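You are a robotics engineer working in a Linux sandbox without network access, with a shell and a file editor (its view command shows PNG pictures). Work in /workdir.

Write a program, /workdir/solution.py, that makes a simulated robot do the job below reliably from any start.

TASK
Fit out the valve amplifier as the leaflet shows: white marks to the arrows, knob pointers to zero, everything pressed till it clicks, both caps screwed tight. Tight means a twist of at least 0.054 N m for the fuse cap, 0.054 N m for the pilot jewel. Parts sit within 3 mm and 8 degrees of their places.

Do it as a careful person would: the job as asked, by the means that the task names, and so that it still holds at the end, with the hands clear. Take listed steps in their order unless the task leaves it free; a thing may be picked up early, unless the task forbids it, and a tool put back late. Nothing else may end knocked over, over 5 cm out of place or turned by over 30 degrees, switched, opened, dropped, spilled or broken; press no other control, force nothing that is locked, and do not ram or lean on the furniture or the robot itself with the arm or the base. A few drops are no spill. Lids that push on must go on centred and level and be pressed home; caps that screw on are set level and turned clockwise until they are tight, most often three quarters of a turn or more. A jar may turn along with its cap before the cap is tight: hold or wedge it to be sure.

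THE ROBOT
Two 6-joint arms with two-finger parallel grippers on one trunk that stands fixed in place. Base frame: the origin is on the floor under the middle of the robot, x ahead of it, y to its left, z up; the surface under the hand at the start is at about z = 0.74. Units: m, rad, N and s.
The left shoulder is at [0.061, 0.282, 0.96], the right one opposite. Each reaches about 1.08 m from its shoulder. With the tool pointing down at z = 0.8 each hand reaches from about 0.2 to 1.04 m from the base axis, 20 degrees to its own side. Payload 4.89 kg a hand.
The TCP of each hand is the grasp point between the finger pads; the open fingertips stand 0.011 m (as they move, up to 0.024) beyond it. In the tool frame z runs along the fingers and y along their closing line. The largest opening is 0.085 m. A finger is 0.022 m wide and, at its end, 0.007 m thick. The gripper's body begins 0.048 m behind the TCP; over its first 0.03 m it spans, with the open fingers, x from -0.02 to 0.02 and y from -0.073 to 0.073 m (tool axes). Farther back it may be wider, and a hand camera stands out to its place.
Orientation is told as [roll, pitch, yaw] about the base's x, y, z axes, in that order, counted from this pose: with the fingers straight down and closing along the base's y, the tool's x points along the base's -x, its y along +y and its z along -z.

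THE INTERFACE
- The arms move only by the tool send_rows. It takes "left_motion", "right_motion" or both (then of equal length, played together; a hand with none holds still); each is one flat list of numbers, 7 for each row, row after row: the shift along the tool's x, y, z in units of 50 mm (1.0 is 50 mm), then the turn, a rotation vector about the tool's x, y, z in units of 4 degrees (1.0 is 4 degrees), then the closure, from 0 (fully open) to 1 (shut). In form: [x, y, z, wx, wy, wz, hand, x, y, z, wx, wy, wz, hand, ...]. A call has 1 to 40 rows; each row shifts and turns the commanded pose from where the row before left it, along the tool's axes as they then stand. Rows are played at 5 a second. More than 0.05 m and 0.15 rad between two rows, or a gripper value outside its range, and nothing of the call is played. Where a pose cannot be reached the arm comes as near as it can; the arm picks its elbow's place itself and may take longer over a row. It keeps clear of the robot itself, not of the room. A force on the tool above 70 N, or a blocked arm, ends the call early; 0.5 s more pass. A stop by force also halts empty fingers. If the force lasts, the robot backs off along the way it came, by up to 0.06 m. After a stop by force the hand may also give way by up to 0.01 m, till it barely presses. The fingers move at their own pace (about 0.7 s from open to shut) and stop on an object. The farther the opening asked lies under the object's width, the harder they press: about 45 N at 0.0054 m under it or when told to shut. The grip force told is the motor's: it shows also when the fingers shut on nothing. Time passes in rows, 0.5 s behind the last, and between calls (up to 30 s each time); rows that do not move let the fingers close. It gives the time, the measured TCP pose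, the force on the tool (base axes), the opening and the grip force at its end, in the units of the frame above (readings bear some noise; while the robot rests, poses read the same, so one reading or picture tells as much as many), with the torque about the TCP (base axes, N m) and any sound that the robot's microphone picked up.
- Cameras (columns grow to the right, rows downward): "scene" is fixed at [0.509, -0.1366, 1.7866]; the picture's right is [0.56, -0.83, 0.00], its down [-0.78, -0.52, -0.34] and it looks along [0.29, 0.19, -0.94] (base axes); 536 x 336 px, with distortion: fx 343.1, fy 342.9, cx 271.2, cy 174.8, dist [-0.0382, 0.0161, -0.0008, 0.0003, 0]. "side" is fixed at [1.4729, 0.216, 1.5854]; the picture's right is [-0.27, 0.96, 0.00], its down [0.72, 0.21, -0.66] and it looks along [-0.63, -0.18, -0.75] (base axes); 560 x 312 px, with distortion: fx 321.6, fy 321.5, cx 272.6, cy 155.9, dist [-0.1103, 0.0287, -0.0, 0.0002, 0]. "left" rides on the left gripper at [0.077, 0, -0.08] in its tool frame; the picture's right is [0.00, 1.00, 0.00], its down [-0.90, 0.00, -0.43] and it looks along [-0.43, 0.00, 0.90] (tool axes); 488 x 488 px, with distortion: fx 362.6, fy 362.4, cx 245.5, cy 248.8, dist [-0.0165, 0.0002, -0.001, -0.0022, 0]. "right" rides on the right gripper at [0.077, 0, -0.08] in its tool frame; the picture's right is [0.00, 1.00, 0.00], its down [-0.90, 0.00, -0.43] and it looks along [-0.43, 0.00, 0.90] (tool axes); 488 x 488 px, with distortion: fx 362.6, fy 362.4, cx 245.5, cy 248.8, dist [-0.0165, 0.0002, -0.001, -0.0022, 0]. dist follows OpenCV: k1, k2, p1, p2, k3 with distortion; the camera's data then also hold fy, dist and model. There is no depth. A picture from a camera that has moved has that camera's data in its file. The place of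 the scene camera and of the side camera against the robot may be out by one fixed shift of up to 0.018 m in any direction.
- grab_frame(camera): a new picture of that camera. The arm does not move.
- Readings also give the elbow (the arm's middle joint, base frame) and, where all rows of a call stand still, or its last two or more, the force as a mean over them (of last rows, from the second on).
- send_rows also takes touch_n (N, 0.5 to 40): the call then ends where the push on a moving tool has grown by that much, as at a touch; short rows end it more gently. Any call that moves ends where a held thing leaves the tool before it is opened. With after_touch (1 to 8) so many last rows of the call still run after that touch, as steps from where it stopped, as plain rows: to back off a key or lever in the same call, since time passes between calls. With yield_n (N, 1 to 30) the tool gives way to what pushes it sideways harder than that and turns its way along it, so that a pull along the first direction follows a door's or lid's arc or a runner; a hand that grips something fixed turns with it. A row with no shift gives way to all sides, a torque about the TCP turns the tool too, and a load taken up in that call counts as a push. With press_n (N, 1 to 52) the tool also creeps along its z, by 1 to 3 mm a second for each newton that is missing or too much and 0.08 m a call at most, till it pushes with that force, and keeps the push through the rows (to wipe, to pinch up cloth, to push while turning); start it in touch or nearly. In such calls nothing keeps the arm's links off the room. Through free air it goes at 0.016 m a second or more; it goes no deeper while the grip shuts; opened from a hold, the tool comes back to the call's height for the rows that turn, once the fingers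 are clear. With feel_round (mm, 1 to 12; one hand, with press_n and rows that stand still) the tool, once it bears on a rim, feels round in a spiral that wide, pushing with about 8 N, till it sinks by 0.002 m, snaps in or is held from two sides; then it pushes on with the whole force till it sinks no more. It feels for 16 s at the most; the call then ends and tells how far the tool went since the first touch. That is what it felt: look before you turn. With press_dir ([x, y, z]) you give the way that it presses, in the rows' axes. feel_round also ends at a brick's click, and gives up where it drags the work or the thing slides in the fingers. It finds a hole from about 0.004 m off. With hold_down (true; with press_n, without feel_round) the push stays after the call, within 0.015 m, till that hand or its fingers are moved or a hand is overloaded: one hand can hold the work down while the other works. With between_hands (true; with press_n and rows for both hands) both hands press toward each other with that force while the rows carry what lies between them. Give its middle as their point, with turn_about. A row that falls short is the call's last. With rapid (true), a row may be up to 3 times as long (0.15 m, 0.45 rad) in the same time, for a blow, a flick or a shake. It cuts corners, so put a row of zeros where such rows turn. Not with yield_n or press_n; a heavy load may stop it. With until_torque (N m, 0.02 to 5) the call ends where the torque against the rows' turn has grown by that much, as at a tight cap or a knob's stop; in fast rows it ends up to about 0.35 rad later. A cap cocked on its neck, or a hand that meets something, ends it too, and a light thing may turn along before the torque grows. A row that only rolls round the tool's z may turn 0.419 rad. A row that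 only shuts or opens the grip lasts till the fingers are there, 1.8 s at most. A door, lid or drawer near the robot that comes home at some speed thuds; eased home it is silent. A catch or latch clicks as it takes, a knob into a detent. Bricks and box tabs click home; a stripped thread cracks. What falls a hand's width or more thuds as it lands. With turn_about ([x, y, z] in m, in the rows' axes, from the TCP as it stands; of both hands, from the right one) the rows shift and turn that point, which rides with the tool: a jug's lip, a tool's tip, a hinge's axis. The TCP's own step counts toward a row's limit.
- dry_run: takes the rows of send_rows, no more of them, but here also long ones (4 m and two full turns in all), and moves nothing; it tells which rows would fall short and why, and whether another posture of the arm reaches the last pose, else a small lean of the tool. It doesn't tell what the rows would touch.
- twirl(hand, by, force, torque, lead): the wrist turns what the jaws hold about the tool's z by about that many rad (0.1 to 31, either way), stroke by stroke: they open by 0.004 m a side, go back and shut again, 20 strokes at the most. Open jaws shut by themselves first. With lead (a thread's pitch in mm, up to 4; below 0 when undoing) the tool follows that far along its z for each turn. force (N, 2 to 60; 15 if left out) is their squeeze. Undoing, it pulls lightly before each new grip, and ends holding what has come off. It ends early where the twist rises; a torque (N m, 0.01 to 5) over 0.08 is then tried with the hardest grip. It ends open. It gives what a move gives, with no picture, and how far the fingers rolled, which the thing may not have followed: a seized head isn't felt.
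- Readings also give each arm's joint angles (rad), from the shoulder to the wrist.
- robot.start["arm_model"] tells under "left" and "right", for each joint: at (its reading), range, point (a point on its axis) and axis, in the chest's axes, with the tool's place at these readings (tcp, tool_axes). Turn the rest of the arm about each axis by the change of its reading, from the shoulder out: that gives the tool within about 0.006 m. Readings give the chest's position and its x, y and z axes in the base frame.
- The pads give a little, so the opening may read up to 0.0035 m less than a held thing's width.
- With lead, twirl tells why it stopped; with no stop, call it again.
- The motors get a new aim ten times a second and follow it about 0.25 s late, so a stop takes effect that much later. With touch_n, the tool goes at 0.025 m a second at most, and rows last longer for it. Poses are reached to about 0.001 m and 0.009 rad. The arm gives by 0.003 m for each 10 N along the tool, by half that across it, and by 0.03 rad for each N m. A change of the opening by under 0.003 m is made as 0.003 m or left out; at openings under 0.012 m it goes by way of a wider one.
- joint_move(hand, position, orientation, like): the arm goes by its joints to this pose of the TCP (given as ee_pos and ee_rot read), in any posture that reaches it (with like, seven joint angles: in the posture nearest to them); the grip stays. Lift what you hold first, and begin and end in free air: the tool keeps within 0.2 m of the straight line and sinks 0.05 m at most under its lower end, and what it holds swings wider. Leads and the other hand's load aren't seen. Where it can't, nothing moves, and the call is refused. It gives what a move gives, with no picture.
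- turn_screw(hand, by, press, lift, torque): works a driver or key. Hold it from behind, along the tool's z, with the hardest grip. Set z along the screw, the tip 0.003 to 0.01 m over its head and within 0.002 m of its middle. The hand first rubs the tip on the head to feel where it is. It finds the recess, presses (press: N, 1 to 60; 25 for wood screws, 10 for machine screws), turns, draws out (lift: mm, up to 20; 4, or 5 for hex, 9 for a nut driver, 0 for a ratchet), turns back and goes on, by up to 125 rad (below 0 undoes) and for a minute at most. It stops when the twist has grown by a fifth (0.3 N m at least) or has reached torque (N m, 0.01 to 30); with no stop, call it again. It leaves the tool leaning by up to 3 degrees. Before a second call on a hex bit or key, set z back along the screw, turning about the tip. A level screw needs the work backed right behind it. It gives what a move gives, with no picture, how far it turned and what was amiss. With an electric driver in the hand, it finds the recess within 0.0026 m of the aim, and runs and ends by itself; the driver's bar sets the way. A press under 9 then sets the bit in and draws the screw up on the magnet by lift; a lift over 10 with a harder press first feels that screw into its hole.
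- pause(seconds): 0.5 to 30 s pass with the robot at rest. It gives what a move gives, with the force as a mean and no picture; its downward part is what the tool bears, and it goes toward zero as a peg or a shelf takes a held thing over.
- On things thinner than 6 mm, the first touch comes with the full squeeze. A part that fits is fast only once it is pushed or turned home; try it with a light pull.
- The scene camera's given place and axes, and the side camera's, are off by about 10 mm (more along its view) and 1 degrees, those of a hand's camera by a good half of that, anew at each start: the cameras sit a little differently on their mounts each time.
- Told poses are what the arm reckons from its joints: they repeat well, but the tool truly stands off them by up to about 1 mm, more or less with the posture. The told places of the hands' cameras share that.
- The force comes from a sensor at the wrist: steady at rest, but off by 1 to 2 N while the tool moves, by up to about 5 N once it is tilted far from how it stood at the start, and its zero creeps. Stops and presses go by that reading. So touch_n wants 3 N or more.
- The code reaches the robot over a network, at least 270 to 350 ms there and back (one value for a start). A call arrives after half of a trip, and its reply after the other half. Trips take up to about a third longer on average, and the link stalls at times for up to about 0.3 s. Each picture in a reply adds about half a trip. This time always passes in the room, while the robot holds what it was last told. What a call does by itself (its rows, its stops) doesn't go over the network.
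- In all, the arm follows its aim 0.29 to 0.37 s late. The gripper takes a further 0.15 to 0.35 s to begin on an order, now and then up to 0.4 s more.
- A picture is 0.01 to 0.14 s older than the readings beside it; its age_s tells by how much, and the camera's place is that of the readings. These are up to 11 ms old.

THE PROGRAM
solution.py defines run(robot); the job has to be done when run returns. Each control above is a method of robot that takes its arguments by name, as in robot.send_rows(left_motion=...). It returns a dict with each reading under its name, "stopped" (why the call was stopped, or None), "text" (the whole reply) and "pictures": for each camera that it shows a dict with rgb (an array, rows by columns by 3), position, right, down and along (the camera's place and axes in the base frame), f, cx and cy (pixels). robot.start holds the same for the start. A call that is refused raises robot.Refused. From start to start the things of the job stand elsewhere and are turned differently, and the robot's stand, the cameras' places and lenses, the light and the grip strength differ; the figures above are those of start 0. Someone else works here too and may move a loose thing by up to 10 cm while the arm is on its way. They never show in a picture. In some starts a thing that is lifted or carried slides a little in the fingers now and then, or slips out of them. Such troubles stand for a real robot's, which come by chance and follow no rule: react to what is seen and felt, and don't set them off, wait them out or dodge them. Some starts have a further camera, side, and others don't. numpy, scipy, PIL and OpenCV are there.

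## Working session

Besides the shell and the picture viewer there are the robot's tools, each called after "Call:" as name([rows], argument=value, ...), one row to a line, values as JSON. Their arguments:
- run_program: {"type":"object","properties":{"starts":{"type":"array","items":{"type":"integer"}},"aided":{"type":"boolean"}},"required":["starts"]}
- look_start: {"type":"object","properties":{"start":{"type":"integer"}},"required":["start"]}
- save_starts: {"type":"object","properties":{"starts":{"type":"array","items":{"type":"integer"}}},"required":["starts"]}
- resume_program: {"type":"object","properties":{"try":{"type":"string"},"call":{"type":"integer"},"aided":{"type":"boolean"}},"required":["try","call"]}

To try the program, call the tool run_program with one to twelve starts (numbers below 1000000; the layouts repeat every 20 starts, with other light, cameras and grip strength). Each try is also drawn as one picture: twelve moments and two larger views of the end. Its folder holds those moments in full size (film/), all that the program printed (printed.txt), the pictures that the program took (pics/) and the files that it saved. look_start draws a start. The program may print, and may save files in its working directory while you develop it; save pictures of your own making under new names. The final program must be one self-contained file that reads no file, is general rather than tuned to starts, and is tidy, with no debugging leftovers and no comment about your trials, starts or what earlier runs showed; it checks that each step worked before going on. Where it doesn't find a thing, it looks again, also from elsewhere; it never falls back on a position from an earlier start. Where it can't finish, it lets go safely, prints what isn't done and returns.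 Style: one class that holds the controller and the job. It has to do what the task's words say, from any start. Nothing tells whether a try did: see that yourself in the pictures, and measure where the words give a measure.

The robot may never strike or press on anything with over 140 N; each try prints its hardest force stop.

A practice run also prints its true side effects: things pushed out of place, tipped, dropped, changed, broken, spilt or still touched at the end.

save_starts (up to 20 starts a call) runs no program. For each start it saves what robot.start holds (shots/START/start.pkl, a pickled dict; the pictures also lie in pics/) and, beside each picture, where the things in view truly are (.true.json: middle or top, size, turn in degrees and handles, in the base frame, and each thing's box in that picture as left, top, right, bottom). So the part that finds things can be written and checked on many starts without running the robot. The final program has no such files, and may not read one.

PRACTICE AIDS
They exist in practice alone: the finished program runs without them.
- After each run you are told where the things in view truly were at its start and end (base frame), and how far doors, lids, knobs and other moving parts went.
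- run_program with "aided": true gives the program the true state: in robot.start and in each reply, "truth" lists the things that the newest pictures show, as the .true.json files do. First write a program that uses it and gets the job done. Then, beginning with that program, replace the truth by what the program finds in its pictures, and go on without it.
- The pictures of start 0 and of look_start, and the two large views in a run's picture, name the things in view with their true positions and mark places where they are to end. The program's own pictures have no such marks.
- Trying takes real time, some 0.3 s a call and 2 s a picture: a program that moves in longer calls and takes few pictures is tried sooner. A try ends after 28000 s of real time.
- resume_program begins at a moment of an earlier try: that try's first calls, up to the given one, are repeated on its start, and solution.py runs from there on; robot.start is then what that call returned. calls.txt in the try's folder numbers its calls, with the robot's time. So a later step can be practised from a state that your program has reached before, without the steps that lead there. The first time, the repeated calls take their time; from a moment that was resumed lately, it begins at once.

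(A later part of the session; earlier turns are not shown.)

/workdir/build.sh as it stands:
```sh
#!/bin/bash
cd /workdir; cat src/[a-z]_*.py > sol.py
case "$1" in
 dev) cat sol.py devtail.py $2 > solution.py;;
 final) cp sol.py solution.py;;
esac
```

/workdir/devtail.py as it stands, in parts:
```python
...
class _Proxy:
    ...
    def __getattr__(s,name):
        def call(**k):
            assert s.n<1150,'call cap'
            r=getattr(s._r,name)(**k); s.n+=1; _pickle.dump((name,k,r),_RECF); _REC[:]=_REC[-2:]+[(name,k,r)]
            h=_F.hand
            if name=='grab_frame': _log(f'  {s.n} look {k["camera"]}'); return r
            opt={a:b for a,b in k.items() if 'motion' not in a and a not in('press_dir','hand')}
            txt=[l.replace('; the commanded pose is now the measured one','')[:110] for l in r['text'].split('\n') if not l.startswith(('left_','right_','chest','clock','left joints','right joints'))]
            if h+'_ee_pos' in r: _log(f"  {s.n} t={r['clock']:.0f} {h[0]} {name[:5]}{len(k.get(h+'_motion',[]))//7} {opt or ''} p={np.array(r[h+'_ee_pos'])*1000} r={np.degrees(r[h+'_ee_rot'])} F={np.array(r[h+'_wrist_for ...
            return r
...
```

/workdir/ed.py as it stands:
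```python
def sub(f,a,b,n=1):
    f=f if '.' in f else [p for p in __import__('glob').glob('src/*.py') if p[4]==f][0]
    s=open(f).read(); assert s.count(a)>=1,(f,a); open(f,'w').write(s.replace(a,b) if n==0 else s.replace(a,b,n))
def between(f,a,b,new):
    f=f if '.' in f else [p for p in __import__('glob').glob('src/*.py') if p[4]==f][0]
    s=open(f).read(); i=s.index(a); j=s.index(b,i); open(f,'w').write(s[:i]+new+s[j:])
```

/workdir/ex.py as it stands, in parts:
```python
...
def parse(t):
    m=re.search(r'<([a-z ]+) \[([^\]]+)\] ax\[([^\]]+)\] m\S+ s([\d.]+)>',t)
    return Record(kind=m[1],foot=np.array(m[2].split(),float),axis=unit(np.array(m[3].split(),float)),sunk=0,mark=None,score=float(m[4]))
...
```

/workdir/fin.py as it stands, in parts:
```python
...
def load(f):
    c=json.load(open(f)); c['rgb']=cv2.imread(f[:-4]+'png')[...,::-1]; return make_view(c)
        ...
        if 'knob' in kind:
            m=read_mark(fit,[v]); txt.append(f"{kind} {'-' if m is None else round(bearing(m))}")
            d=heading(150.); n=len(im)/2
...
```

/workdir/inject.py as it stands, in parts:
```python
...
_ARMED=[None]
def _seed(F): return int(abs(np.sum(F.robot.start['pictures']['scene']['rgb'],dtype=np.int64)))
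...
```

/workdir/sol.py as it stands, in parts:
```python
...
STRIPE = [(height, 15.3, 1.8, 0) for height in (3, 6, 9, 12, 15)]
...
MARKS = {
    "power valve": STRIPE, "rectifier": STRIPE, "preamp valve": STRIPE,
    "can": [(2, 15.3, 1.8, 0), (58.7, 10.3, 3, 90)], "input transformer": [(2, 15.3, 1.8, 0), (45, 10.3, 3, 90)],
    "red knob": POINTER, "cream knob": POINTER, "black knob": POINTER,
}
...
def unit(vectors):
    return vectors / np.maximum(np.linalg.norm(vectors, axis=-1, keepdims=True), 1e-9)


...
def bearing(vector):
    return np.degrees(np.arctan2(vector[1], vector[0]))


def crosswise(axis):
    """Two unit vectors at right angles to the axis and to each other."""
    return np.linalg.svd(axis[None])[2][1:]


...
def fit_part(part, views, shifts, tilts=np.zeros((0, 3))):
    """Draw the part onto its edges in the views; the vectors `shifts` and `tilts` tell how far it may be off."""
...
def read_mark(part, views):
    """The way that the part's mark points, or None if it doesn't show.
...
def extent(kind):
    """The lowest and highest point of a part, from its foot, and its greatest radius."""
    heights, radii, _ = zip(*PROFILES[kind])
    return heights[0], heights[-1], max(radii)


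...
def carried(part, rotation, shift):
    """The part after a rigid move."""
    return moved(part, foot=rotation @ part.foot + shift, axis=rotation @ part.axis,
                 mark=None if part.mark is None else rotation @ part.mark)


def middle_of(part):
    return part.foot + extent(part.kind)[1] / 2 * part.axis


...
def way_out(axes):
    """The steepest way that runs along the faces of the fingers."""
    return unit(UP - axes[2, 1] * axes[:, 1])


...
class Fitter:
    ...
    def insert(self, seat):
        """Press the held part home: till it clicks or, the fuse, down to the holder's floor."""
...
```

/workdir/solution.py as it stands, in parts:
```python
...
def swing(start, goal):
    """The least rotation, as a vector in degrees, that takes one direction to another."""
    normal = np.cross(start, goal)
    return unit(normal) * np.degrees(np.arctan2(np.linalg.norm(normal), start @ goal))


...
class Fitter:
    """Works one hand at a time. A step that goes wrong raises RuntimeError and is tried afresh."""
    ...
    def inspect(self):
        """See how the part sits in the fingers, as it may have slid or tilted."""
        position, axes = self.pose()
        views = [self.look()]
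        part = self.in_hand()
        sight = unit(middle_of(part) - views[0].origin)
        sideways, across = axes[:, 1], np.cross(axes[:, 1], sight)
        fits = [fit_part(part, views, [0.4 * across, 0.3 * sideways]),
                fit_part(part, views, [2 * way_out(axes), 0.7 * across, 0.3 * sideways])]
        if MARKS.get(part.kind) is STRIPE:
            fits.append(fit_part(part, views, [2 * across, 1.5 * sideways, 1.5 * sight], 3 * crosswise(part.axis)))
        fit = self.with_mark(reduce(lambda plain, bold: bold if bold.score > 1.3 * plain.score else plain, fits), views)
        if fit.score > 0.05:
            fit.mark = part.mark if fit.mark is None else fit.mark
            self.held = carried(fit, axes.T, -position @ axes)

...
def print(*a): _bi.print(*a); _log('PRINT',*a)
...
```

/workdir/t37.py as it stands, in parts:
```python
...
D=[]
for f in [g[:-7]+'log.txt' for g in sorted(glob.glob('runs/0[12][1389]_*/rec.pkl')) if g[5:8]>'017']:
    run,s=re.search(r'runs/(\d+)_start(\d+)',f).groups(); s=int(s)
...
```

View /workdir/v/a.png

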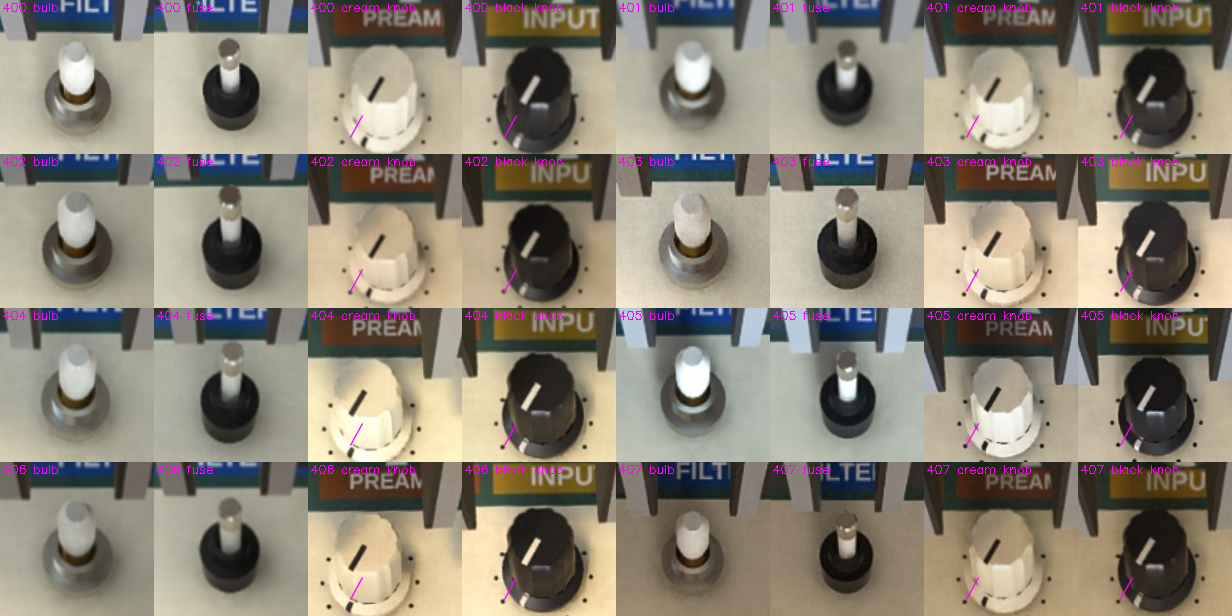

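Call:
run_program(starts=[406,405,312], aided=true)

```text
start 406: the program ran to its end; ended at 1253 s after 627 calls; force stops 0; side effects: none; picture: runs/027_start406/film.png
truly, at the start (base frame, m): mains fuse middle [0.758, 0.335, 0.765], turned -90.0 degrees; rectifier valve middle [0.925, 0.405, 0.802], turned -75.0 degrees; power valve middle [0.925, 0.265, 0.802], turned -75.0 degrees; power valve middle [0.925, 0.335, 0.802], turned -89.0 degrees; can capacitor middle [0.84, 0.265, 0.787], turned -101.0 degrees; can capacitor middle [0.84, 0.405, 0.787], turned -112.0 degrees; input transformer middle [0.84, 0.335, 0.78], turned -96.0 degrees; preamp valve middle [0.925, -0.225, 0.791], turned -95.0 degrees; preamp valve middle [0.925, -0.295, 0.791], turned -113.0 degrees; preamp valve middle [0.925, -0.365, 0.791], turned -113.0 degrees; valve shield middle [0.84, -0.225, 0.791], turned -90.0 degrees; valve shield middle [0.84, -0.295, 0.791], turned -90.0 degrees; valve shield middle [0.84, -0.365, 0.791], turned -90.0 degrees; pilot bulb middle [0.758, 0.265, 0.763], turned -90.0 degrees; fuse cap middle [0.69, 0.37, 0.762], turned -90.0 degrees; pilot jewel middle [0.69, 0.3, 0.764], turned -90.0 degrees
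truly, at the end (base frame, m): rectifier valve middle [0.916, 0.075, 0.848], turned -91.0 degrees; power valve middle [0.916, -0.05, 0.848], turned -87.0 degrees; power valve middle [0.919, 0.012, 0.849], turned -88.0 degrees; can capacitor middle [0.837, 0.11, 0.833], turned -89.0 degrees; can capacitor middle [0.837, 0.17, 0.833], turned -88.0 degrees; input transformer middle [0.837, -0.13, 0.827], turned -87.0 degrees; preamp valve middle [0.837, 0.05, 0.837], turned -90.0 degrees; preamp valve middle [0.837, -0.01, 0.837], turned -90.0 degrees; preamp valve middle [0.837, -0.07, 0.837], turned -89.0 degrees; valve shield middle [0.837, 0.05, 0.84], turned -90.0 degrees; valve shield middle [0.837, -0.01, 0.84], turned -90.0 degrees; valve shield middle [0.837, -0.07, 0.84], turned -90.0 degrees; fuse cap middle [0.769, 0.17, 0.821], turned -90.0 degrees; pilot jewel middle [0.769, 0.12, 0.817], turned -90.0 degrees; red pointer knob middle [0.769, 0.06, 0.81], turned -91.0 degrees; cream pointer knob middle [0.769, 0.0, 0.81], turned -91.0 degrees
The amplifier is fitted out.

start 405: the program ran to its end; ended at 1383 s after 657 calls; force stops 0; side effects: none; picture: runs/027_start405/film.png
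truly, at the start (base frame, m): mains fuse middle [0.758, 0.335, 0.765], turned -90.0 degrees; rectifier valve middle [0.925, 0.405, 0.802], turned -75.0 degrees; power valve middle [0.925, 0.265, 0.802], turned -75.0 degrees; power valve middle [0.925, 0.335, 0.802], turned -89.0 degrees; can capacitor middle [0.84, 0.265, 0.787], turned -101.0 degrees; can capacitor middle [0.84, 0.405, 0.787], turned -112.0 degrees; input transformer middle [0.84, 0.335, 0.78], turned -96.0 degrees; preamp valve middle [0.925, -0.225, 0.791], turned -95.0 degrees; preamp valve middle [0.925, -0.295, 0.791], turned -113.0 degrees; preamp valve middle [0.925, -0.365, 0.791], turned -113.0 degrees; valve shield middle [0.84, -0.225, 0.791], turned -90.0 degrees; valve shield middle [0.84, -0.295, 0.791], turned -90.0 degrees; valve shield middle [0.84, -0.365, 0.791], turned -90.0 degrees; pilot bulb middle [0.758, 0.265, 0.763], turned -90.0 degrees; fuse cap middle [0.69, 0.37, 0.762], turned -90.0 degrees; pilot jewel middle [0.69, 0.3, 0.764], turned -90.0 degrees
truly, at the end (base frame, m): rectifier valve middle [0.917, 0.075, 0.849], turned -88.0 degrees; power valve middle [0.917, -0.05, 0.849], turned -88.0 degrees; power valve middle [0.917, 0.012, 0.848], turned -91.0 degrees; can capacitor middle [0.837, 0.11, 0.833], turned -91.0 degrees; can capacitor middle [0.836, 0.17, 0.834], turned -92.0 degrees; input transformer middle [0.837, -0.13, 0.827], turned -92.0 degrees; preamp valve middle [0.838, 0.05, 0.837], turned -88.0 degrees; preamp valve middle [0.838, -0.01, 0.837], turned -89.0 degrees; preamp valve middle [0.838, -0.07, 0.837], turned -88.0 degrees; valve shield middle [0.837, 0.05, 0.84], turned -91.0 degrees; valve shield middle [0.837, -0.01, 0.84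], turned -92.0 degrees; valve shield middle [0.837, -0.07, 0.84], turned -91.0 degrees; fuse cap middle [0.769, 0.17, 0.821], turned -89.0 degrees; pilot jewel middle [0.769, 0.12, 0.817], turned -90.0 degrees; red pointer knob middle [0.769, 0.06, 0.81], turned -91.0 degrees; cream pointer knob middle [0.769, 0.0, 0.81], turned -90.0 degrees
Setback: the cream knob slipped out of the fingers.
The amplifier is fitted out.

start 312: the program ran to its end; ended at 1331 s after 654 calls; force stops 0; side effects: none; picture: runs/027_start312/film.png
truly, at the start (base frame, m): mains fuse middle [0.758, 0.335, 0.765], turned -90.0 degrees; rectifier valve middle [0.925, 0.405, 0.802], turned -75.0 degrees; power valve middle [0.925, 0.265, 0.802], turned -75.0 degrees; power valve middle [0.925, 0.335, 0.802], turned -89.0 degrees; can capacitor middle [0.84, 0.265, 0.787], turned -101.0 degrees; can capacitor middle [0.84, 0.405, 0.787], turned -112.0 degrees; input transformer middle [0.84, 0.335, 0.78], turned -96.0 degrees; preamp valve middle [0.925, -0.225, 0.791], turned -95.0 degrees; preamp valve middle [0.925, -0.295, 0.791], turned -113.0 degrees; preamp valve middle [0.925, -0.365, 0.791], turned -113.0 degrees; valve shield middle [0.84, -0.225, 0.791], turned -90.0 degrees; valve shield middle [0.84, -0.295, 0.791], turned -90.0 degrees; valve shield middle [0.84, -0.365, 0.791], turned -90.0 degrees; pilot bulb middle [0.758, 0.265, 0.763], turned -90.0 degrees; fuse cap middle [0.69, 0.37, 0.762], turned -90.0 degrees; pilot jewel middle [0.69, 0.3, 0.764], turned -90.0 degrees
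truly, at the end (base frame, m): rectifier valve middle [0.916, 0.075, 0.848], turned -90.0 degrees; power valve middle [0.917, -0.05, 0.849], turned -89.0 degrees; power valve middle [0.917, 0.012, 0.848], turned -90.0 degrees; can capacitor middle [0.837, 0.11, 0.833], turned -90.0 degrees; can capacitor middle [0.837, 0.17, 0.833], turned -89.0 degrees; input transformer middle [0.837, -0.13, 0.827], turned -89.0 degrees; preamp valve middle [0.837, 0.05, 0.837], turned -87.0 degrees; preamp valve middle [0.837, -0.01, 0.837], turned -87.0 degrees; preamp valve middle [0.837, -0.07, 0.837], turned -89.0 degrees; valve shield middle [0.837, 0.05, 0.84], turned -90.0 degrees; valve shield middle [0.837, -0.01, 0.84], turned -90.0 degrees; valve shield middle [0.837, -0.07, 0.84], turned -90.0 degrees; fuse cap middle [0.769, 0.17, 0.821], turned -90.0 degrees; pilot jewel middle [0.769, 0.12, 0.817], turned -90.0 degrees; red pointer knob middle [0.769, 0.06, 0.81], turned -91.0 degrees; cream pointer knob middle [0.769, 0.0, 0.81], turned -90.0 degrees
Setback: the cream knob slipped out of the fingers.
The amplifier is fitted out.
```

```bash
cd /workdir && python - <<'EOF'
import sys; sys.path.insert(0,'.')
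from ed import *
sub('fin.py','''            m=read_mark(fit,[v]); txt.append(f"{kind} {'-' if m is None else round(bearing(m))}")''','''            g=cv2.GaussianBlur(np.float32(im).mean(2),None,1)*(-1 if 'cream' in kind else 1); n0=len(g)//2
            hat=cv2.morphologyEx(g,cv2.MORPH_TOPHAT,np.ones((13,13),np.uint8)); win=hat[n0-12:n0+26,n0-32:n0+10]
            r0,c0=np.unravel_index(cv2.blur(win,(5,5)).argmax(),win.shape)+np.array([n0-12,n0-32]); lab,_=ndimage.label(hat>0.55*hat[r0,c0])
            P=np.argwhere(lab==lab[r0,c0]); e=np.linalg.svd(P-P.mean(0))[2][0]; txt.append(f"{kind} {bearing(e)%180:.0f} (n={len(P)})")''')
EOF
OMP_NUM_THREADS=1 python fin.py 025 312 313 314 315 316 317 318 319;  OMP_NUM_THREADS=1 python fin.py 026 400 401 402 403 404 405 406 407; grep -A3 "^FIND_AMP\|^    \[" runs/027_start406/log.txt | grep "^    \["; awk '/^FIT power/{on=1} /^FIT preamp/{on=0} on' runs/027_start406/log.txt | grep -E "^INSPECT|^CONFIRMED|press_n|touch_n': 3" | sed 's/\[.stopped.*/STOP/' | cut -c1-175 | head -24
```

```text
312 cream knob 149 (n=125) black knob 149 (n=159)
313 cream knob 150 (n=135) black knob 150 (n=175)
314 cream knob 150 (n=132) black knob 149 (n=151)
315 cream knob 151 (n=117) black knob 150 (n=170)
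316 cream knob 148 (n=127) black knob 148 (n=188)
317 cream knob 151 (n=107) black knob 149 (n=145)
318 cream knob 153 (n=117) black knob 149 (n=158)
319 cream knob 149 (n=126) black knob 149 (n=174)
400 cream knob 151 (n=123) black knob 149 (n=179)
401 cream knob 150 (n=112) black knob 149 (n=173)
402 cream knob 149 (n=113) black knob 150 (n=156)
403 cream knob 149 (n=134) black knob 149 (n=152)
404 cream knob 149 (n=142) black knob 149 (n=169)
405 cream knob 150 (n=123) black knob 149 (n=141)
406 cream knob 150 (n=143) black knob 150 (n=166)
407 cream knob 149 (n=126) black knob 149 (n=155)
    [837.88, 20.9, 798.87, 0.09] [-2.2  1.6  7.3 -0.5 -0.1  0.5] [0.8 0.8 0.9]
    [837.07, 21.02, 797.52, 0.03] [-2.3  1.5  5.1  0.3 -0.2  0.1] [1.  1.  1.1]
INSPECT <power valve [916.8 -47.6 831.1] ax[  0.4   0.  100. ] m177.9 s0.27> tool [36.2  1.1 68.2] TRUE power val d[-0.9 -0.4  0.1] mark -180.0 tilt 0
  115 t=246 l send_9 {'touch_n': 3} p=[916.6 -50.2 897.7] r=[ -0.2 -28.3   6.9] F=[ 0.4 -0.3  1. ] Tz=-0.03 w=36.7 STOP
  116 t=250 l send_8 {'press_n': 22, 'feel_round': 3} p=[916.5 -50.1 887.7] r=[ -0.2 -28.7   7. ] F=[ 1.  -0.3  2. ] Tz=0.03 w=36.7 ['the left tool went since the first touch:
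  117 t=252 l send_4 {'press_n': 1} p=[916.5 -50.2 887.7] r=[ -0.2 -28.7   7. ] F=[1.1 0.1 0.6] Tz=0.01 w=36.7 
CONFIRMED <power valve [916.  -48.8 810.8] ax[  0.2  -0.1 100. ] m-176.9 s0.38> [-1.1  0.1 -0.2] TRUE power val d[-0.1 -1.2 -0.6] mark -177.0 tilt 0
INSPECT <power valve [915.7  14.6 829.6] ax[ -2.4  -0.7 100. ] m-174.0 s0.36> tool [37.6  1.6 68.4] TRUE power val d[ 0.2 -1.3  0.7] mark -175.0 tilt 0
INSPECT <power valve [917.2  12.8 830.6] ax[  0.1   0.1 100. ] m180.0 s0.34> tool [37.5  1.9 68.3] TRUE power val d[ 0.8 -0.8  0.7] mark 179.0 tilt 2
  141 t=288 l send_9 {'touch_n': 3} p=[920.7  12.  898.2] r=[ -0.6 -26.5  -6.4] F=[1.1 0.9 0.8] Tz=-0.03 w=36.7 STOP
  142 t=306 l send_8 {'press_n': 22, 'feel_round': 3} p=[921.5  11.7 891.9] r=[ -1.  -26.6  -6.1] F=[ 1.9 -2.   6.9] Tz=-0.04 w=36.4 ['the left tool went since the first touch
  143 t=309 l send_8 {'press_n': 22} p=[921.3  11.5 888.2] r=[ -0.7 -27.1  -5.1] F=[-1.3 -0.7 20.7] Tz=-0.04 w=36.4 ['heard: snap']
  144 t=310 l send_4 {'press_n': 1} p=[921.7  11.6 888.3] r=[ -0.8 -26.8  -5. ] F=[ 1.2 -2.3  1.3] Tz=-0.02 w=36.4 
CONFIRMED <power valve [916.9  13.1 811.3] ax[ 3.8  0.  99.9] m-176.9 s0.45> [-0.2 -0.   0.2] TRUE power val d[ 0.7 -1.1  0. ] mark -178.0 tilt 2
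INSPECT <rectifier [916.9  77.  831.1] ax[ -0.   -0.3 100. ] m-176.7 s0.28> tool [31.5  1.1 58.1] TRUE rectifier d[-0.9 -0.9  0.2] mark -174.0 tilt 0
INSPECT <rectifier [917.1  77.  830.8] ax[ -0.   -0.3 100. ] m-176.6 s0.35> tool [31.4  1.8 58. ] TRUE rectifier d[-1.1 -1.9  0.4] mark -178.0 tilt 0
  170 t=350 l send_10 {'touch_n': 3} p=[916.7  74.6 887.2] r=[ -0.1 -28.2 -11.4] F=[1.  0.2 1. ] Tz=-0.04 w=40.9 STOP
  171 t=353 l send_8 {'press_n': 22, 'feel_round': 3} p=[917.6  74.3 876.4] r=[ -0.1 -28.3 -11.4] F=[0.5 0.7 1.5] Tz=-0.03 w=40.9 ['the left tool went since the first touch: [
  172 t=355 l send_4 {'press_n': 1} p=[917.6  74.3 876.4] r=[ -0.1 -28.2 -11.4] F=[0.6 0.4 0.5] Tz=-0.03 w=40.9 
CONFIRMED <rectifier [916.8  76.1 810.8] ax[ -0.3  -0.2 100. ] m-179.7 s0.38> [-0.2  0.  -0.2] TRUE rectifier d[-0.7 -1.  -0.6] mark 179.0 tilt 0
INSPECT <input transformer [ 837.5 -128.5  830.7] ax[  0.   -0.3 100. ] m177.2 s0.30> tool [14.3  0.7 40.4] TRUE input tra d[-0.5 -0.4 -0.7] mark -180.0 tilt 0
  195 t=388 l send_10 {'touch_n': 3} p=[ 837.  -130.1  855.3] r=[  0.1 -19.8   9.1] F=[0.4 0.2 1. ] Tz=0.0 w=33.9 STOP
  196 t=391 l send_8 {'press_n': 22} p=[ 837.1 -130.4  854.2] r=[  0.  -20.3   9.2] F=[-2.5  3.1 21.5] Tz=-0.01 w=33.9 ['heard: snap']
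  197 t=393 l send_4 {'press_n': 1} p=[ 837.2 -130.4  854.2] r=[  0.  -20.    9.1] F=[-0.8  1.1  0.7] Tz=0.01 w=33.9 
CONFIRMED <input transformer [ 837.3 -129.   811.3] ax[ -0.6   0.1 100. ] m-177.9 s0.46> [ 0.2 -0.   0.3] TRUE input tra d[-0.3 -1.  -0.3] mark -177.0 tilt 0
INSPECT <can [837.2 112.9 831.4] ax[  0.4  -0.3 100. ] m-178.7 s0.24> tool [14.5  1.1 54.1] TRUE can capac d[-0.2 -0.8 -0.2] mark -178.0 tilt 0
```

```bash
cd /workdir && cp final_v1.py solution.py && sed -i "s#runs/0\[12\]\[1389\]_\*/rec.pkl')) if g\[5:8\]>'017'#runs/02[47]_*/rec.pkl'))#" t37.py && OMP_NUM_THREADS=1 python t37.py && cat > t43.py <<'EOF'
from sol import *
import pickle,glob,sys
np.set_printoptions(precision=1,suppress=True,linewidth=200)
out=[]
for f in sorted(glob.glob('/tmp/inh_*'))[int(sys.argv[1])::2]:
    for t in pickle.load(open(f,'rb')):
        if MARKS.get(t.held.kind) is not STRIPE or not t.upright: continue
        lo,hi,_=extent(t.held.kind); L=t.looks[0]; v=L.view; v.image=np.float32(v.image); v.free=np.float32(v.free); v.maps={}
        part=carried(t.held,v.tool,v.tcp); axes=v.tool; views=[v]
        sight = unit(middle_of(part) - v.origin); sideways, across = axes[:, 1], np.cross(axes[:, 1], sight)
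        fits=dict(k=fit_part(part, views, [0.4 * across, 0.3 * sideways]),s=fit_part(part, views, [2 * way_out(axes), 0.7 * across, 0.3 * sideways]),
          w=fit_part(part, views, [0.7 * across, 1.5 * sideways, 1.0*sight]),
          k1=fit_part(part, views, [0.5 * across, 1.0 * sideways]),
          t=fit_part(part, views, [2 * across, 1.5 * sideways, 1.5 * sight], 3 * crosswise(part.axis)))
        out.append((t.id,L.n,L.tilt,{k:(f.score,f.foot+f.axis*(lo+hi)/2-L.true,np.degrees(np.arccos(min(f.axis[2],1)))) for k,f in fits.items()}))
pickle.dump(out,open(f'/tmp/o43_{sys.argv[1]}.pkl','wb'))
EOF
export OMP_NUM_THREADS=1; (python t43.py 0 & python t43.py 1; wait); python - <<'EOF'
import pickle,numpy as np
np.set_printoptions(precision=1,suppress=True,linewidth=200)
R=sum((pickle.load(open(f'/tmp/o43_{i}.pkl','rb')) for i in (0,1)),[])
print(len(R),'true tilts',np.bincount([min(r[2],9) for r in R]))
for order in (('k','s','t'),('k','s','w','t'),('k1','s','t')):
    pk=[]
    for id,n,tilt,F in R:
        b=order[0]
        for o in order[1:]:
            if F[o][0]>1.3*F[b][0]: b=o
        pk.append((b,tilt,F[b],id,n))
    h=np.array([np.hypot(*p[2][1][:2]) for p in pk])
    print(order,'h %.2f/%.1f'%(h.mean(),h.max()),'T picks',[(p[3],p[1],round(float(p[2][2]),1)) for p in pk if p[0]=='t'],'missed',[(p[3],p[1]) for p in pk if p[0]!='t' and p[1]>=3])
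EOF
```

```text
206 true tilts [180  21   1   1   1   0   0   0   0   2]
('k', 's', 't') h 1.15/15.6 T picks [('023_20', 0, 1.9), ('023_5', 0, 1.7), ('024_11', 90, 30.7), ('027_405', 0, 1.8)] missed [('024_5', 3), ('023_10', 4), ('024_10', 90)]
('k', 's', 'w', 't') h 1.15/15.6 T picks [('023_20', 0, 1.9), ('023_5', 0, 1.7), ('024_11', 90, 30.7), ('027_405', 0, 1.8)] missed [('024_5', 3), ('023_10', 4), ('024_10', 90)]
('k1', 's', 't') h 1.19/14.5 T picks [('023_20', 0, 1.9), ('024_11', 90, 30.7), ('024_5', 3, 59.7), ('024_10', 90, 2.1), ('027_405', 0, 1.8)] missed [('023_10', 4)]
```

```bash
cd /workdir && cat > /tmp/e.py <<'EOF'
import sys; sys.path.insert(0,'/workdir')
from ed import *
sub('e','''            fits.append(fit_part(part, views, [2 * across, 1.5 * sideways, 1.5 * sight], 3 * crosswise(part.axis)))
''','''            tilted = fit_part(part, views, [2 * across, 1.5 * sideways, 1.5 * sight], 3 * crosswise(part.axis))
            if np.linalg.norm(swing(part.axis, tilted.axis)) > 3:
                fits.append(tilted)
''')
sub('e','''        """See how the part sits in the fingers, as it may have slid or tilted."""''','''        """See how the part sits in the fingers; it counts as slid or tilted only where that fits clearly better."""''')
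EOF
python /tmp/e.py; sed -n '1,/^Fitter.play=_play2/p' inject.py > inject3.py; cat >> inject3.py <<'EOF'
_persist=Fitter.persist; _RNG=[]
def _persist2(F,step):
    if step[0] not in('bulb','fuse'): return
    if not _RNG: _RNG.append(np.random.default_rng(_seed(F)))
    _ARMED[0]=_RNG[0].uniform(30,85)
    return _persist(F,step)
Fitter.persist=_persist2
EOF
sed -i 's/s.n<1150/s.n<(900 if "_ARMED" in globals() and "_NDROPS" not in globals() else 1500)/' devtail.py; ./build.sh dev inject3.py; python -c "import ast;ast.parse(open('solution.py').read())"; rm -f runs/019_*/rec.pkl
```

```text
(no output)
```

Call:
run_program(starts=[1,2,3,6,7,9], aided=true)

```text
start 1: the program ran to its end; ended at 1120 s after 526 calls; force stops 0; side effects: none; picture: runs/028_start1/film.png
truly, at the start (base frame, m): mains fuse middle [0.758, 0.335, 0.765], turned -90.0 degrees; rectifier valve middle [0.925, 0.405, 0.802], turned -75.0 degrees; power valve middle [0.925, 0.265, 0.802], turned -75.0 degrees; power valve middle [0.925, 0.335, 0.802], turned -89.0 degrees; can capacitor middle [0.84, 0.265, 0.787], turned -101.0 degrees; can capacitor middle [0.84, 0.405, 0.787], turned -112.0 degrees; input transformer middle [0.84, 0.335, 0.78], turned -96.0 degrees; preamp valve middle [0.925, -0.225, 0.791], turned -95.0 degrees; preamp valve middle [0.925, -0.295, 0.791], turned -113.0 degrees; preamp valve middle [0.925, -0.365, 0.791], turned -113.0 degrees; valve shield middle [0.84, -0.225, 0.791], turned -90.0 degrees; valve shield middle [0.84, -0.295, 0.791], turned -90.0 degrees; valve shield middle [0.84, -0.365, 0.791], turned -90.0 degrees; pilot bulb middle [0.758, 0.265, 0.763], turned -90.0 degrees; fuse cap middle [0.69, 0.37, 0.762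], turned -90.0 degrees; pilot jewel middle [0.69, 0.3, 0.764], turned -90.0 degrees
truly, at the end (base frame, m): mains fuse middle [0.769, 0.169, 0.813], turned -93.0 degrees; rectifier valve middle [0.925, 0.405, 0.802], turned -75.0 degrees; power valve middle [0.925, 0.265, 0.802], turned -75.0 degrees; power valve middle [0.925, 0.335, 0.802], turned -89.0 degrees; can capacitor middle [0.841, 0.265, 0.787], turned -101.0 degrees; can capacitor middle [0.84, 0.405, 0.787], turned -112.0 degrees; input transformer middle [0.84, 0.335, 0.78], turned -96.0 degrees; preamp valve middle [0.925, -0.225, 0.791], turned -95.0 degrees; preamp valve middle [0.925, -0.295, 0.791], turned -113.0 degrees; preamp valve middle [0.925, -0.365, 0.791], turned -113.0 degrees; valve shield middle [0.84, -0.225, 0.791], turned -90.0 degrees; valve shield middle [0.84, -0.295, 0.791], turned -90.0 degrees; valve shield middle [0.84, -0.365, 0.791], turned -90.0 degrees; pilot bulb middle [0.769, 0.12, 0.812], turned -81.0 degrees; fuse cap middle [0.69, 0.37, 0.762], turned -90.0 degrees; pilot jewel middle [0.69, 0.3, 0.764], turned -90.0 degrees
Setback: the bulb slipped out of the fingers.
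Setback: the fingers met something on their way to the bulb.
Setback: the fingers met something on their way to the bulb.
Setback: the fingers met something on their way to the bulb.
Setback: the fuse slipped out of the fingers.
The amplifier is fitted out.

start 2: the program ran to its end; ended at 663 s after 328 calls; force stops 0; side effects: none; picture: runs/028_start2/film.png
truly, at the start (base frame, m): mains fuse middle [0.758, 0.335, 0.765], turned -90.0 degrees; rectifier valve middle [0.925, 0.405, 0.802], turned -75.0 degrees; power valve middle [0.925, 0.265, 0.802], turned -75.0 degrees; power valve middle [0.925, 0.335, 0.802], turned -89.0 degrees; can capacitor middle [0.84, 0.265, 0.787], turned -101.0 degrees; can capacitor middle [0.84, 0.405, 0.787], turned -112.0 degrees; input transformer middle [0.84, 0.335, 0.78], turned -96.0 degrees; preamp valve middle [0.925, -0.225, 0.791], turned -95.0 degrees; preamp valve middle [0.925, -0.295, 0.791], turned -113.0 degrees; preamp valve middle [0.925, -0.365, 0.791], turned -113.0 degrees; valve shield middle [0.84, -0.225, 0.791], turned -90.0 degrees; valve shield middle [0.84, -0.295, 0.791], turned -90.0 degrees; valve shield middle [0.84, -0.365, 0.791], turned -90.0 degrees; pilot bulb middle [0.758, 0.265, 0.763], turned -90.0 degrees; fuse cap middle [0.69, 0.37, 0.762], turned -90.0 degrees; pilot jewel middle [0.69, 0.3, 0.764], turned -90.0 degrees
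truly, at the end (base frame, m): mains fuse middle [0.769, 0.17, 0.813], turned -121.0 degrees; rectifier valve middle [0.925, 0.405, 0.802], turned -75.0 degrees; power valve middle [0.925, 0.265, 0.802], turned -75.0 degrees; power valve middle [0.925, 0.335, 0.802], turned -89.0 degrees; can capacitor middle [0.841, 0.265, 0.787], turned -102.0 degrees; can capacitor middle [0.84, 0.405, 0.787], turned -112.0 degrees; input transformer middle [0.84, 0.335, 0.78], turned -96.0 degrees; preamp valve middle [0.925, -0.225, 0.791], turned -95.0 degrees; preamp valve middle [0.925, -0.295, 0.791], turned -113.0 degrees; preamp valve middle [0.925, -0.365, 0.791], turned -113.0 degrees; valve shield middle [0.84, -0.225, 0.791], turned -90.0 degrees; valve shield middle [0.84, -0.295, 0.791], turned -90.0 degrees; valve shield middle [0.84, -0.365, 0.791], turned -90.0 degrees; pilot bulb middle [0.769, 0.12, 0.812], turned -98.0 degrees; fuse cap middle [0.69, 0.37, 0.762], turned -90.0 degrees; pilot jewel middle [0.69, 0.3, 0.764], turned -90.0 degrees
Setback: the bulb slipped out of the fingers.
Setback: the fuse slipped out of the fingers.
The amplifier is fitted out.

start 3: the program ran to its end; ended at 661 s after 313 calls; force stops 0; side effects: none; picture: runs/028_start3/film.png
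truly, at the start (base frame, m): mains fuse middle [0.758, 0.335, 0.765], turned -90.0 degrees; rectifier valve middle [0.925, 0.405, 0.802], turned -75.0 degrees; power valve middle [0.925, 0.265, 0.802], turned -75.0 degrees; power valve middle [0.925, 0.335, 0.802], turned -89.0 degrees; can capacitor middle [0.84, 0.265, 0.787], turned -101.0 degrees; can capacitor middle [0.84, 0.405, 0.787], turned -112.0 degrees; input transformer middle [0.84, 0.335, 0.78], turned -96.0 degrees; preamp valve middle [0.925, -0.225, 0.791], turned -95.0 degrees; preamp valve middle [0.925, -0.295, 0.791], turned -113.0 degrees; preamp valve middle [0.925, -0.365, 0.791], turned -113.0 degrees; valve shield middle [0.84, -0.225, 0.791], turned -90.0 degrees; valve shield middle [0.84, -0.295, 0.791], turned -90.0 degrees; valve shield middle [0.84, -0.365, 0.791], turned -90.0 degrees; pilot bulb middle [0.758, 0.265, 0.763], turned -90.0 degrees; fuse cap middle [0.69, 0.37, 0.762], turned -90.0 degrees; pilot jewel middle [0.69, 0.3, 0.764], turned -90.0 degrees
truly, at the end (base frame, m): mains fuse middle [0.769, 0.169, 0.813], turned -99.0 degrees; rectifier valve middle [0.925, 0.405, 0.802], turned -75.0 degrees; power valve middle [0.925, 0.265, 0.802], turned -75.0 degrees; power valve middle [0.925, 0.335, 0.802], turned -89.0 degrees; can capacitor middle [0.84, 0.265, 0.787], turned -101.0 degrees; can capacitor middle [0.84, 0.405, 0.787], turned -112.0 degrees; input transformer middle [0.84, 0.335, 0.78], turned -96.0 degrees; preamp valve middle [0.925, -0.225, 0.791], turned -95.0 degrees; preamp valve middle [0.925, -0.295, 0.791], turned -113.0 degrees; preamp valve middle [0.925, -0.365, 0.791], turned -113.0 degrees; valve shield middle [0.84, -0.225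, 0.791], turned -90.0 degrees; valve shield middle [0.84, -0.295, 0.791], turned -90.0 degrees; valve shield middle [0.84, -0.365, 0.791], turned -90.0 degrees; pilot bulb middle [0.769, 0.12, 0.812], turned 6.0 degrees; fuse cap middle [0.69, 0.37, 0.762], turned -90.0 degrees; pilot jewel middle [0.69, 0.3, 0.764], turned -90.0 degrees
Setback: the bulb slipped out of the fingers.
Setback: the fuse slipped out of the fingers.
The amplifier is fitted out.

start 6: the program ran to its end; ended at 681 s after 318 calls; force stops 0; side effects: none; picture: runs/028_start6/film.png
truly, at the start (base frame, m): mains fuse middle [0.758, 0.335, 0.765], turned -90.0 degrees; rectifier valve middle [0.925, 0.405, 0.802], turned -75.0 degrees; power valve middle [0.925, 0.265, 0.802], turned -75.0 degrees; power valve middle [0.925, 0.335, 0.802], turned -89.0 degrees; can capacitor middle [0.84, 0.265, 0.787], turned -101.0 degrees; can capacitor middle [0.84, 0.405, 0.787], turned -112.0 degrees; input transformer middle [0.84, 0.335, 0.78], turned -96.0 degrees; preamp valve middle [0.925, -0.225, 0.791], turned -95.0 degrees; preamp valve middle [0.925, -0.295, 0.791], turned -113.0 degrees; preamp valve middle [0.925, -0.365, 0.791], turned -113.0 degrees; valve shield middle [0.84, -0.225, 0.791], turned -90.0 degrees; valve shield middle [0.84, -0.295, 0.791], turned -90.0 degrees; valve shield middle [0.84, -0.365, 0.791], turned -90.0 degrees; pilot bulb middle [0.758, 0.265, 0.763], turned -90.0 degrees; fuse cap middle [0.69, 0.37, 0.762], turned -90.0 degrees; pilot jewel middle [0.69, 0.3, 0.764], turned -90.0 degrees
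truly, at the end (base frame, m): mains fuse middle [0.769, 0.169, 0.813], turned -69.0 degrees; rectifier valve middle [0.925, 0.405, 0.802], turned -75.0 degrees; power valve middle [0.925, 0.265, 0.802], turned -75.0 degrees; power valve middle [0.925, 0.335, 0.802], turned -89.0 degrees; can capacitor middle [0.84, 0.265, 0.787], turned -101.0 degrees; can capacitor middle [0.84, 0.405, 0.787], turned -112.0 degrees; input transformer middle [0.84, 0.335, 0.78], turned -96.0 degrees; preamp valve middle [0.925, -0.225, 0.791], turned -95.0 degrees; preamp valve middle [0.925, -0.295, 0.791], turned -113.0 degrees; preamp valve middle [0.925, -0.365, 0.791], turned -113.0 degrees; valve shield middle [0.84, -0.225, 0.791], turned -90.0 degrees; valve shield middle [0.84, -0.295, 0.791], turned -90.0 degrees; valve shield middle [0.84, -0.365, 0.791], turned -90.0 degrees; pilot bulb middle [0.769, 0.12, 0.812], turned -49.0 degrees; fuse cap middle [0.69, 0.37, 0.762], turned -90.0 degrees; pilot jewel middle [0.69, 0.3, 0.764], turned -90.0 degrees
Setback: the bulb slipped out of the fingers.
Setback: the fuse slipped out of the fingers.
The amplifier is fitted out.

start 7: the program ran to its end; ended at 709 s after 341 calls; force stops 0; side effects: none; picture: runs/028_start7/film.png
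truly, at the start (base frame, m): mains fuse middle [0.758, 0.335, 0.765], turned -90.0 degrees; rectifier valve middle [0.925, 0.405, 0.802], turned -75.0 degrees; power valve middle [0.925, 0.265, 0.802], turned -75.0 degrees; power valve middle [0.925, 0.335, 0.802], turned -89.0 degrees; can capacitor middle [0.84, 0.265, 0.787], turned -101.0 degrees; can capacitor middle [0.84, 0.405, 0.787], turned -112.0 degrees; input transformer middle [0.84, 0.335, 0.78], turned -96.0 degrees; preamp valve middle [0.925, -0.225, 0.791], turned -95.0 degrees; preamp valve middle [0.925, -0.295, 0.791], turned -113.0 degrees; preamp valve middle [0.925, -0.365, 0.791], turned -113.0 degrees; valve shield middle [0.84, -0.225, 0.791], turned -90.0 degrees; valve shield middle [0.84, -0.295, 0.791], turned -90.0 degrees; valve shield middle [0.84, -0.365, 0.791], turned -90.0 degrees; pilot bulb middle [0.758, 0.265, 0.763], turned -90.0 degrees; fuse cap middle [0.69, 0.37, 0.762], turned -90.0 degrees; pilot jewel middle [0.69, 0.3, 0.764], turned -90.0 degrees
truly, at the end (base frame, m): mains fuse middle [0.769, 0.17, 0.813], turned -33.0 degrees; rectifier valve middle [0.925, 0.405, 0.802], turned -75.0 degrees; power valve middle [0.925, 0.265, 0.802], turned -75.0 degrees; power valve middle [0.925, 0.335, 0.802], turned -89.0 degrees; can capacitor middle [0.84, 0.265, 0.787], turned -101.0 degrees; can capacitor middle [0.84, 0.405, 0.787], turned -112.0 degrees; input transformer middle [0.84, 0.335, 0.78], turned -96.0 degrees; preamp valve middle [0.925, -0.225, 0.791], turned -95.0 degrees; preamp valve middle [0.925, -0.295, 0.791], turned -113.0 degrees; preamp valve middle [0.925, -0.365, 0.791], turned -113.0 degrees; valve shield middle [0.84, -0.225,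 0.791], turned -90.0 degrees; valve shield middle [0.84, -0.295, 0.791], turned -90.0 degrees; valve shield middle [0.84, -0.365, 0.791], turned -90.0 degrees; pilot bulb middle [0.769, 0.12, 0.812], turned -112.0 degrees; fuse cap middle [0.69, 0.37, 0.762], turned -90.0 degrees; pilot jewel middle [0.69, 0.3, 0.764], turned -90.0 degrees
Setback: the bulb slipped out of the fingers.
Setback: the fuse slipped out of the fingers.
The amplifier is fitted out.

start 9: the program ran to its end; ended at 557 s after 253 calls; force stops 0; side effects: none; picture: runs/028_start9/film.png
truly, at the start (base frame, m): mains fuse middle [0.758, 0.335, 0.765], turned -90.0 degrees; rectifier valve middle [0.925, 0.405, 0.802], turned -75.0 degrees; power valve middle [0.925, 0.265, 0.802], turned -75.0 degrees; power valve middle [0.925, 0.335, 0.802], turned -89.0 degrees; can capacitor middle [0.84, 0.265, 0.787], turned -101.0 degrees; can capacitor middle [0.84, 0.405, 0.787], turned -112.0 degrees; input transformer middle [0.84, 0.335, 0.78], turned -96.0 degrees; preamp valve middle [0.925, -0.225, 0.791], turned -95.0 degrees; preamp valve middle [0.925, -0.295, 0.791], turned -113.0 degrees; preamp valve middle [0.925, -0.365, 0.791], turned -113.0 degrees; valve shield middle [0.84, -0.225, 0.791], turned -90.0 degrees; valve shield middle [0.84, -0.295, 0.791], turned -90.0 degrees; valve shield middle [0.84, -0.365, 0.791], turned -90.0 degrees; pilot bulb middle [0.758, 0.265, 0.763], turned -90.0 degrees; fuse cap middle [0.69, 0.37, 0.762], turned -90.0 degrees; pilot jewel middle [0.69, 0.3, 0.764], turned -90.0 degrees
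truly, at the end (base frame, m): mains fuse middle [0.769, 0.17, 0.813], turned -83.0 degrees; rectifier valve middle [0.925, 0.405, 0.802], turned -75.0 degrees; power valve middle [0.925, 0.265, 0.802], turned -75.0 degrees; power valve middle [0.925, 0.335, 0.802], turned -89.0 degrees; can capacitor middle [0.84, 0.265, 0.787], turned -101.0 degrees; can capacitor middle [0.84, 0.405, 0.787], turned -112.0 degrees; input transformer middle [0.84, 0.335, 0.78], turned -96.0 degrees; preamp valve middle [0.925, -0.225, 0.791], turned -95.0 degrees; preamp valve middle [0.925, -0.295, 0.791], turned -113.0 degrees; preamp valve middle [0.925, -0.365, 0.791], turned -113.0 degrees; valve shield middle [0.84, -0.225, 0.791], turned -90.0 degrees; valve shield middle [0.84, -0.295, 0.791], turned -90.0 degrees; valve shield middle [0.84, -0.365, 0.791], turned -90.0 degrees; pilot bulb middle [0.769, 0.12, 0.812], turned -93.0 degrees; fuse cap middle [0.69, 0.37, 0.762], turned -90.0 degrees; pilot jewel middle [0.69, 0.3, 0.764], turned -90.0 degrees
Setback: the bulb slipped out of the fingers.
Setback: the fuse slipped out of the fingers.
The amplifier is fitted out.
```

```bash
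cd /workdir && ./build.sh final && diff solution.py final_v1.py; wc -l solution.py; cat build.sh; cat fin.py
```

```text
1278c1278
<         """See how the part sits in the fingers; it counts as slid or tilted only where that fits clearly better."""
---
>         """See how the part sits in the fingers, as it may have slid or tilted."""
1287,1289c1287
<             tilted = fit_part(part, views, [2 * across, 1.5 * sideways, 1.5 * sight], 3 * crosswise(part.axis))
<             if np.linalg.norm(swing(part.axis, tilted.axis)) > 3:
<                 fits.append(tilted)
---
>             fits.append(fit_part(part, views, [2 * across, 1.5 * sideways, 1.5 * sight], 3 * crosswise(part.axis)))
1493 solution.py
#!/bin/bash
cd /workdir; cat src/[a-z]_*.py > sol.py
case "$1" in
 dev) cat sol.py devtail.py $2 > solution.py;;
 final) cp sol.py solution.py;;
esac
# plan views of what the truth lists leave out: fin.py run starts...
from dv import *
import sys,glob,json
def load(f):
    c=json.load(open(f)); c['rgb']=cv2.imread(f[:-4]+'png')[...,::-1]; return make_view(c)
def plan(v,c,half=24,ppm=3.2):
    t=(np.arange(-half*ppm,half*ppm)+0.5)/ppm
    X=np.array(c,float)+np.stack(np.broadcast_arrays(-t[:,None],-t[None],0.),-1)
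    return rgb(sample(v.image,project(v,X))).copy()
rows=[]
for s in sys.argv[2:]:
    fs=sorted(glob.glob(f'runs/{sys.argv[1]}_start{s}/pics/*_[lr]*.json'),key=lambda f:int(f.split('/')[-1].split('_')[0]))
    cams=[json.load(open(f)) for f in fs]; ims=[]; txt=[]
    for kind,y,z,top in (('bulb',120,797,30),('fuse',170,797,31),('cream knob',-60,799.6,21),('black knob',-120,799.6,21)):
        # the last picture taken with the fingers straight over this seat
        over=[i for i,c in enumerate(cams) if np.linalg.norm((np.array(c['position'])*1000+(80*np.array([.43,.9])-77*np.array([.9,-.43])*-1*0)@np.zeros((2,3))+ 77*(0.9*np.array(c['down'])+0.43*np.array(c['along']))+80*(-0.43*np.array(c['down'])+0.9*np.array(c['along']))-(769,y,0))[:2])<7]
        runs=[i for i in over if i+1 not in over]; i=runs[-1] if 'knob' in kind else runs[-2] if len(runs)>1 else runs[-1]
        v=load(fs[i]); p=Record(kind=kind,foot=np.array([769,y,z],float),axis=UP,sunk=0,mark=None)
        fit=fit_part(p,[v],np.diag([3,3,0.2])); fit=fit_part(fit,[v],np.diag([3,3,0.2]))
        im=plan(v,fit.foot+(top if 'knob' in kind else 15)*UP)
        if 'knob' in kind:
            g=cv2.GaussianBlur(np.float32(im).mean(2),None,1)*(-1 if 'cream' in kind else 1); n0=len(g)//2
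            hat=cv2.morphologyEx(g,cv2.MORPH_TOPHAT,np.ones((13,13),np.uint8)); win=hat[n0-12:n0+26,n0-32:n0+10]
            r0,c0=np.unravel_index(cv2.blur(win,(5,5)).argmax(),win.shape)+np.array([n0-12,n0-32]); lab,_=ndimage.label(hat>0.55*hat[r0,c0])
            P=np.argwhere(lab==lab[r0,c0]); e=np.linalg.svd(P-P.mean(0))[2][0]; txt.append(f"{kind} {bearing(e)%180:.0f} (n={len(P)})")
            d=heading(150.); n=len(im)/2
            cv2.line(im,(int(n-d[1]*45),int(n-d[0]*45)),(int(n-d[1]*70),int(n-d[0]*70)),(255,0,255),1,cv2.LINE_AA)
        cv2.putText(im,f'{s} {kind}',(2,11),0,0.4,(255,0,255),1); ims.append(im)
    print(s,*txt); rows.append(row(ims))
show(grid(rows,2))
```

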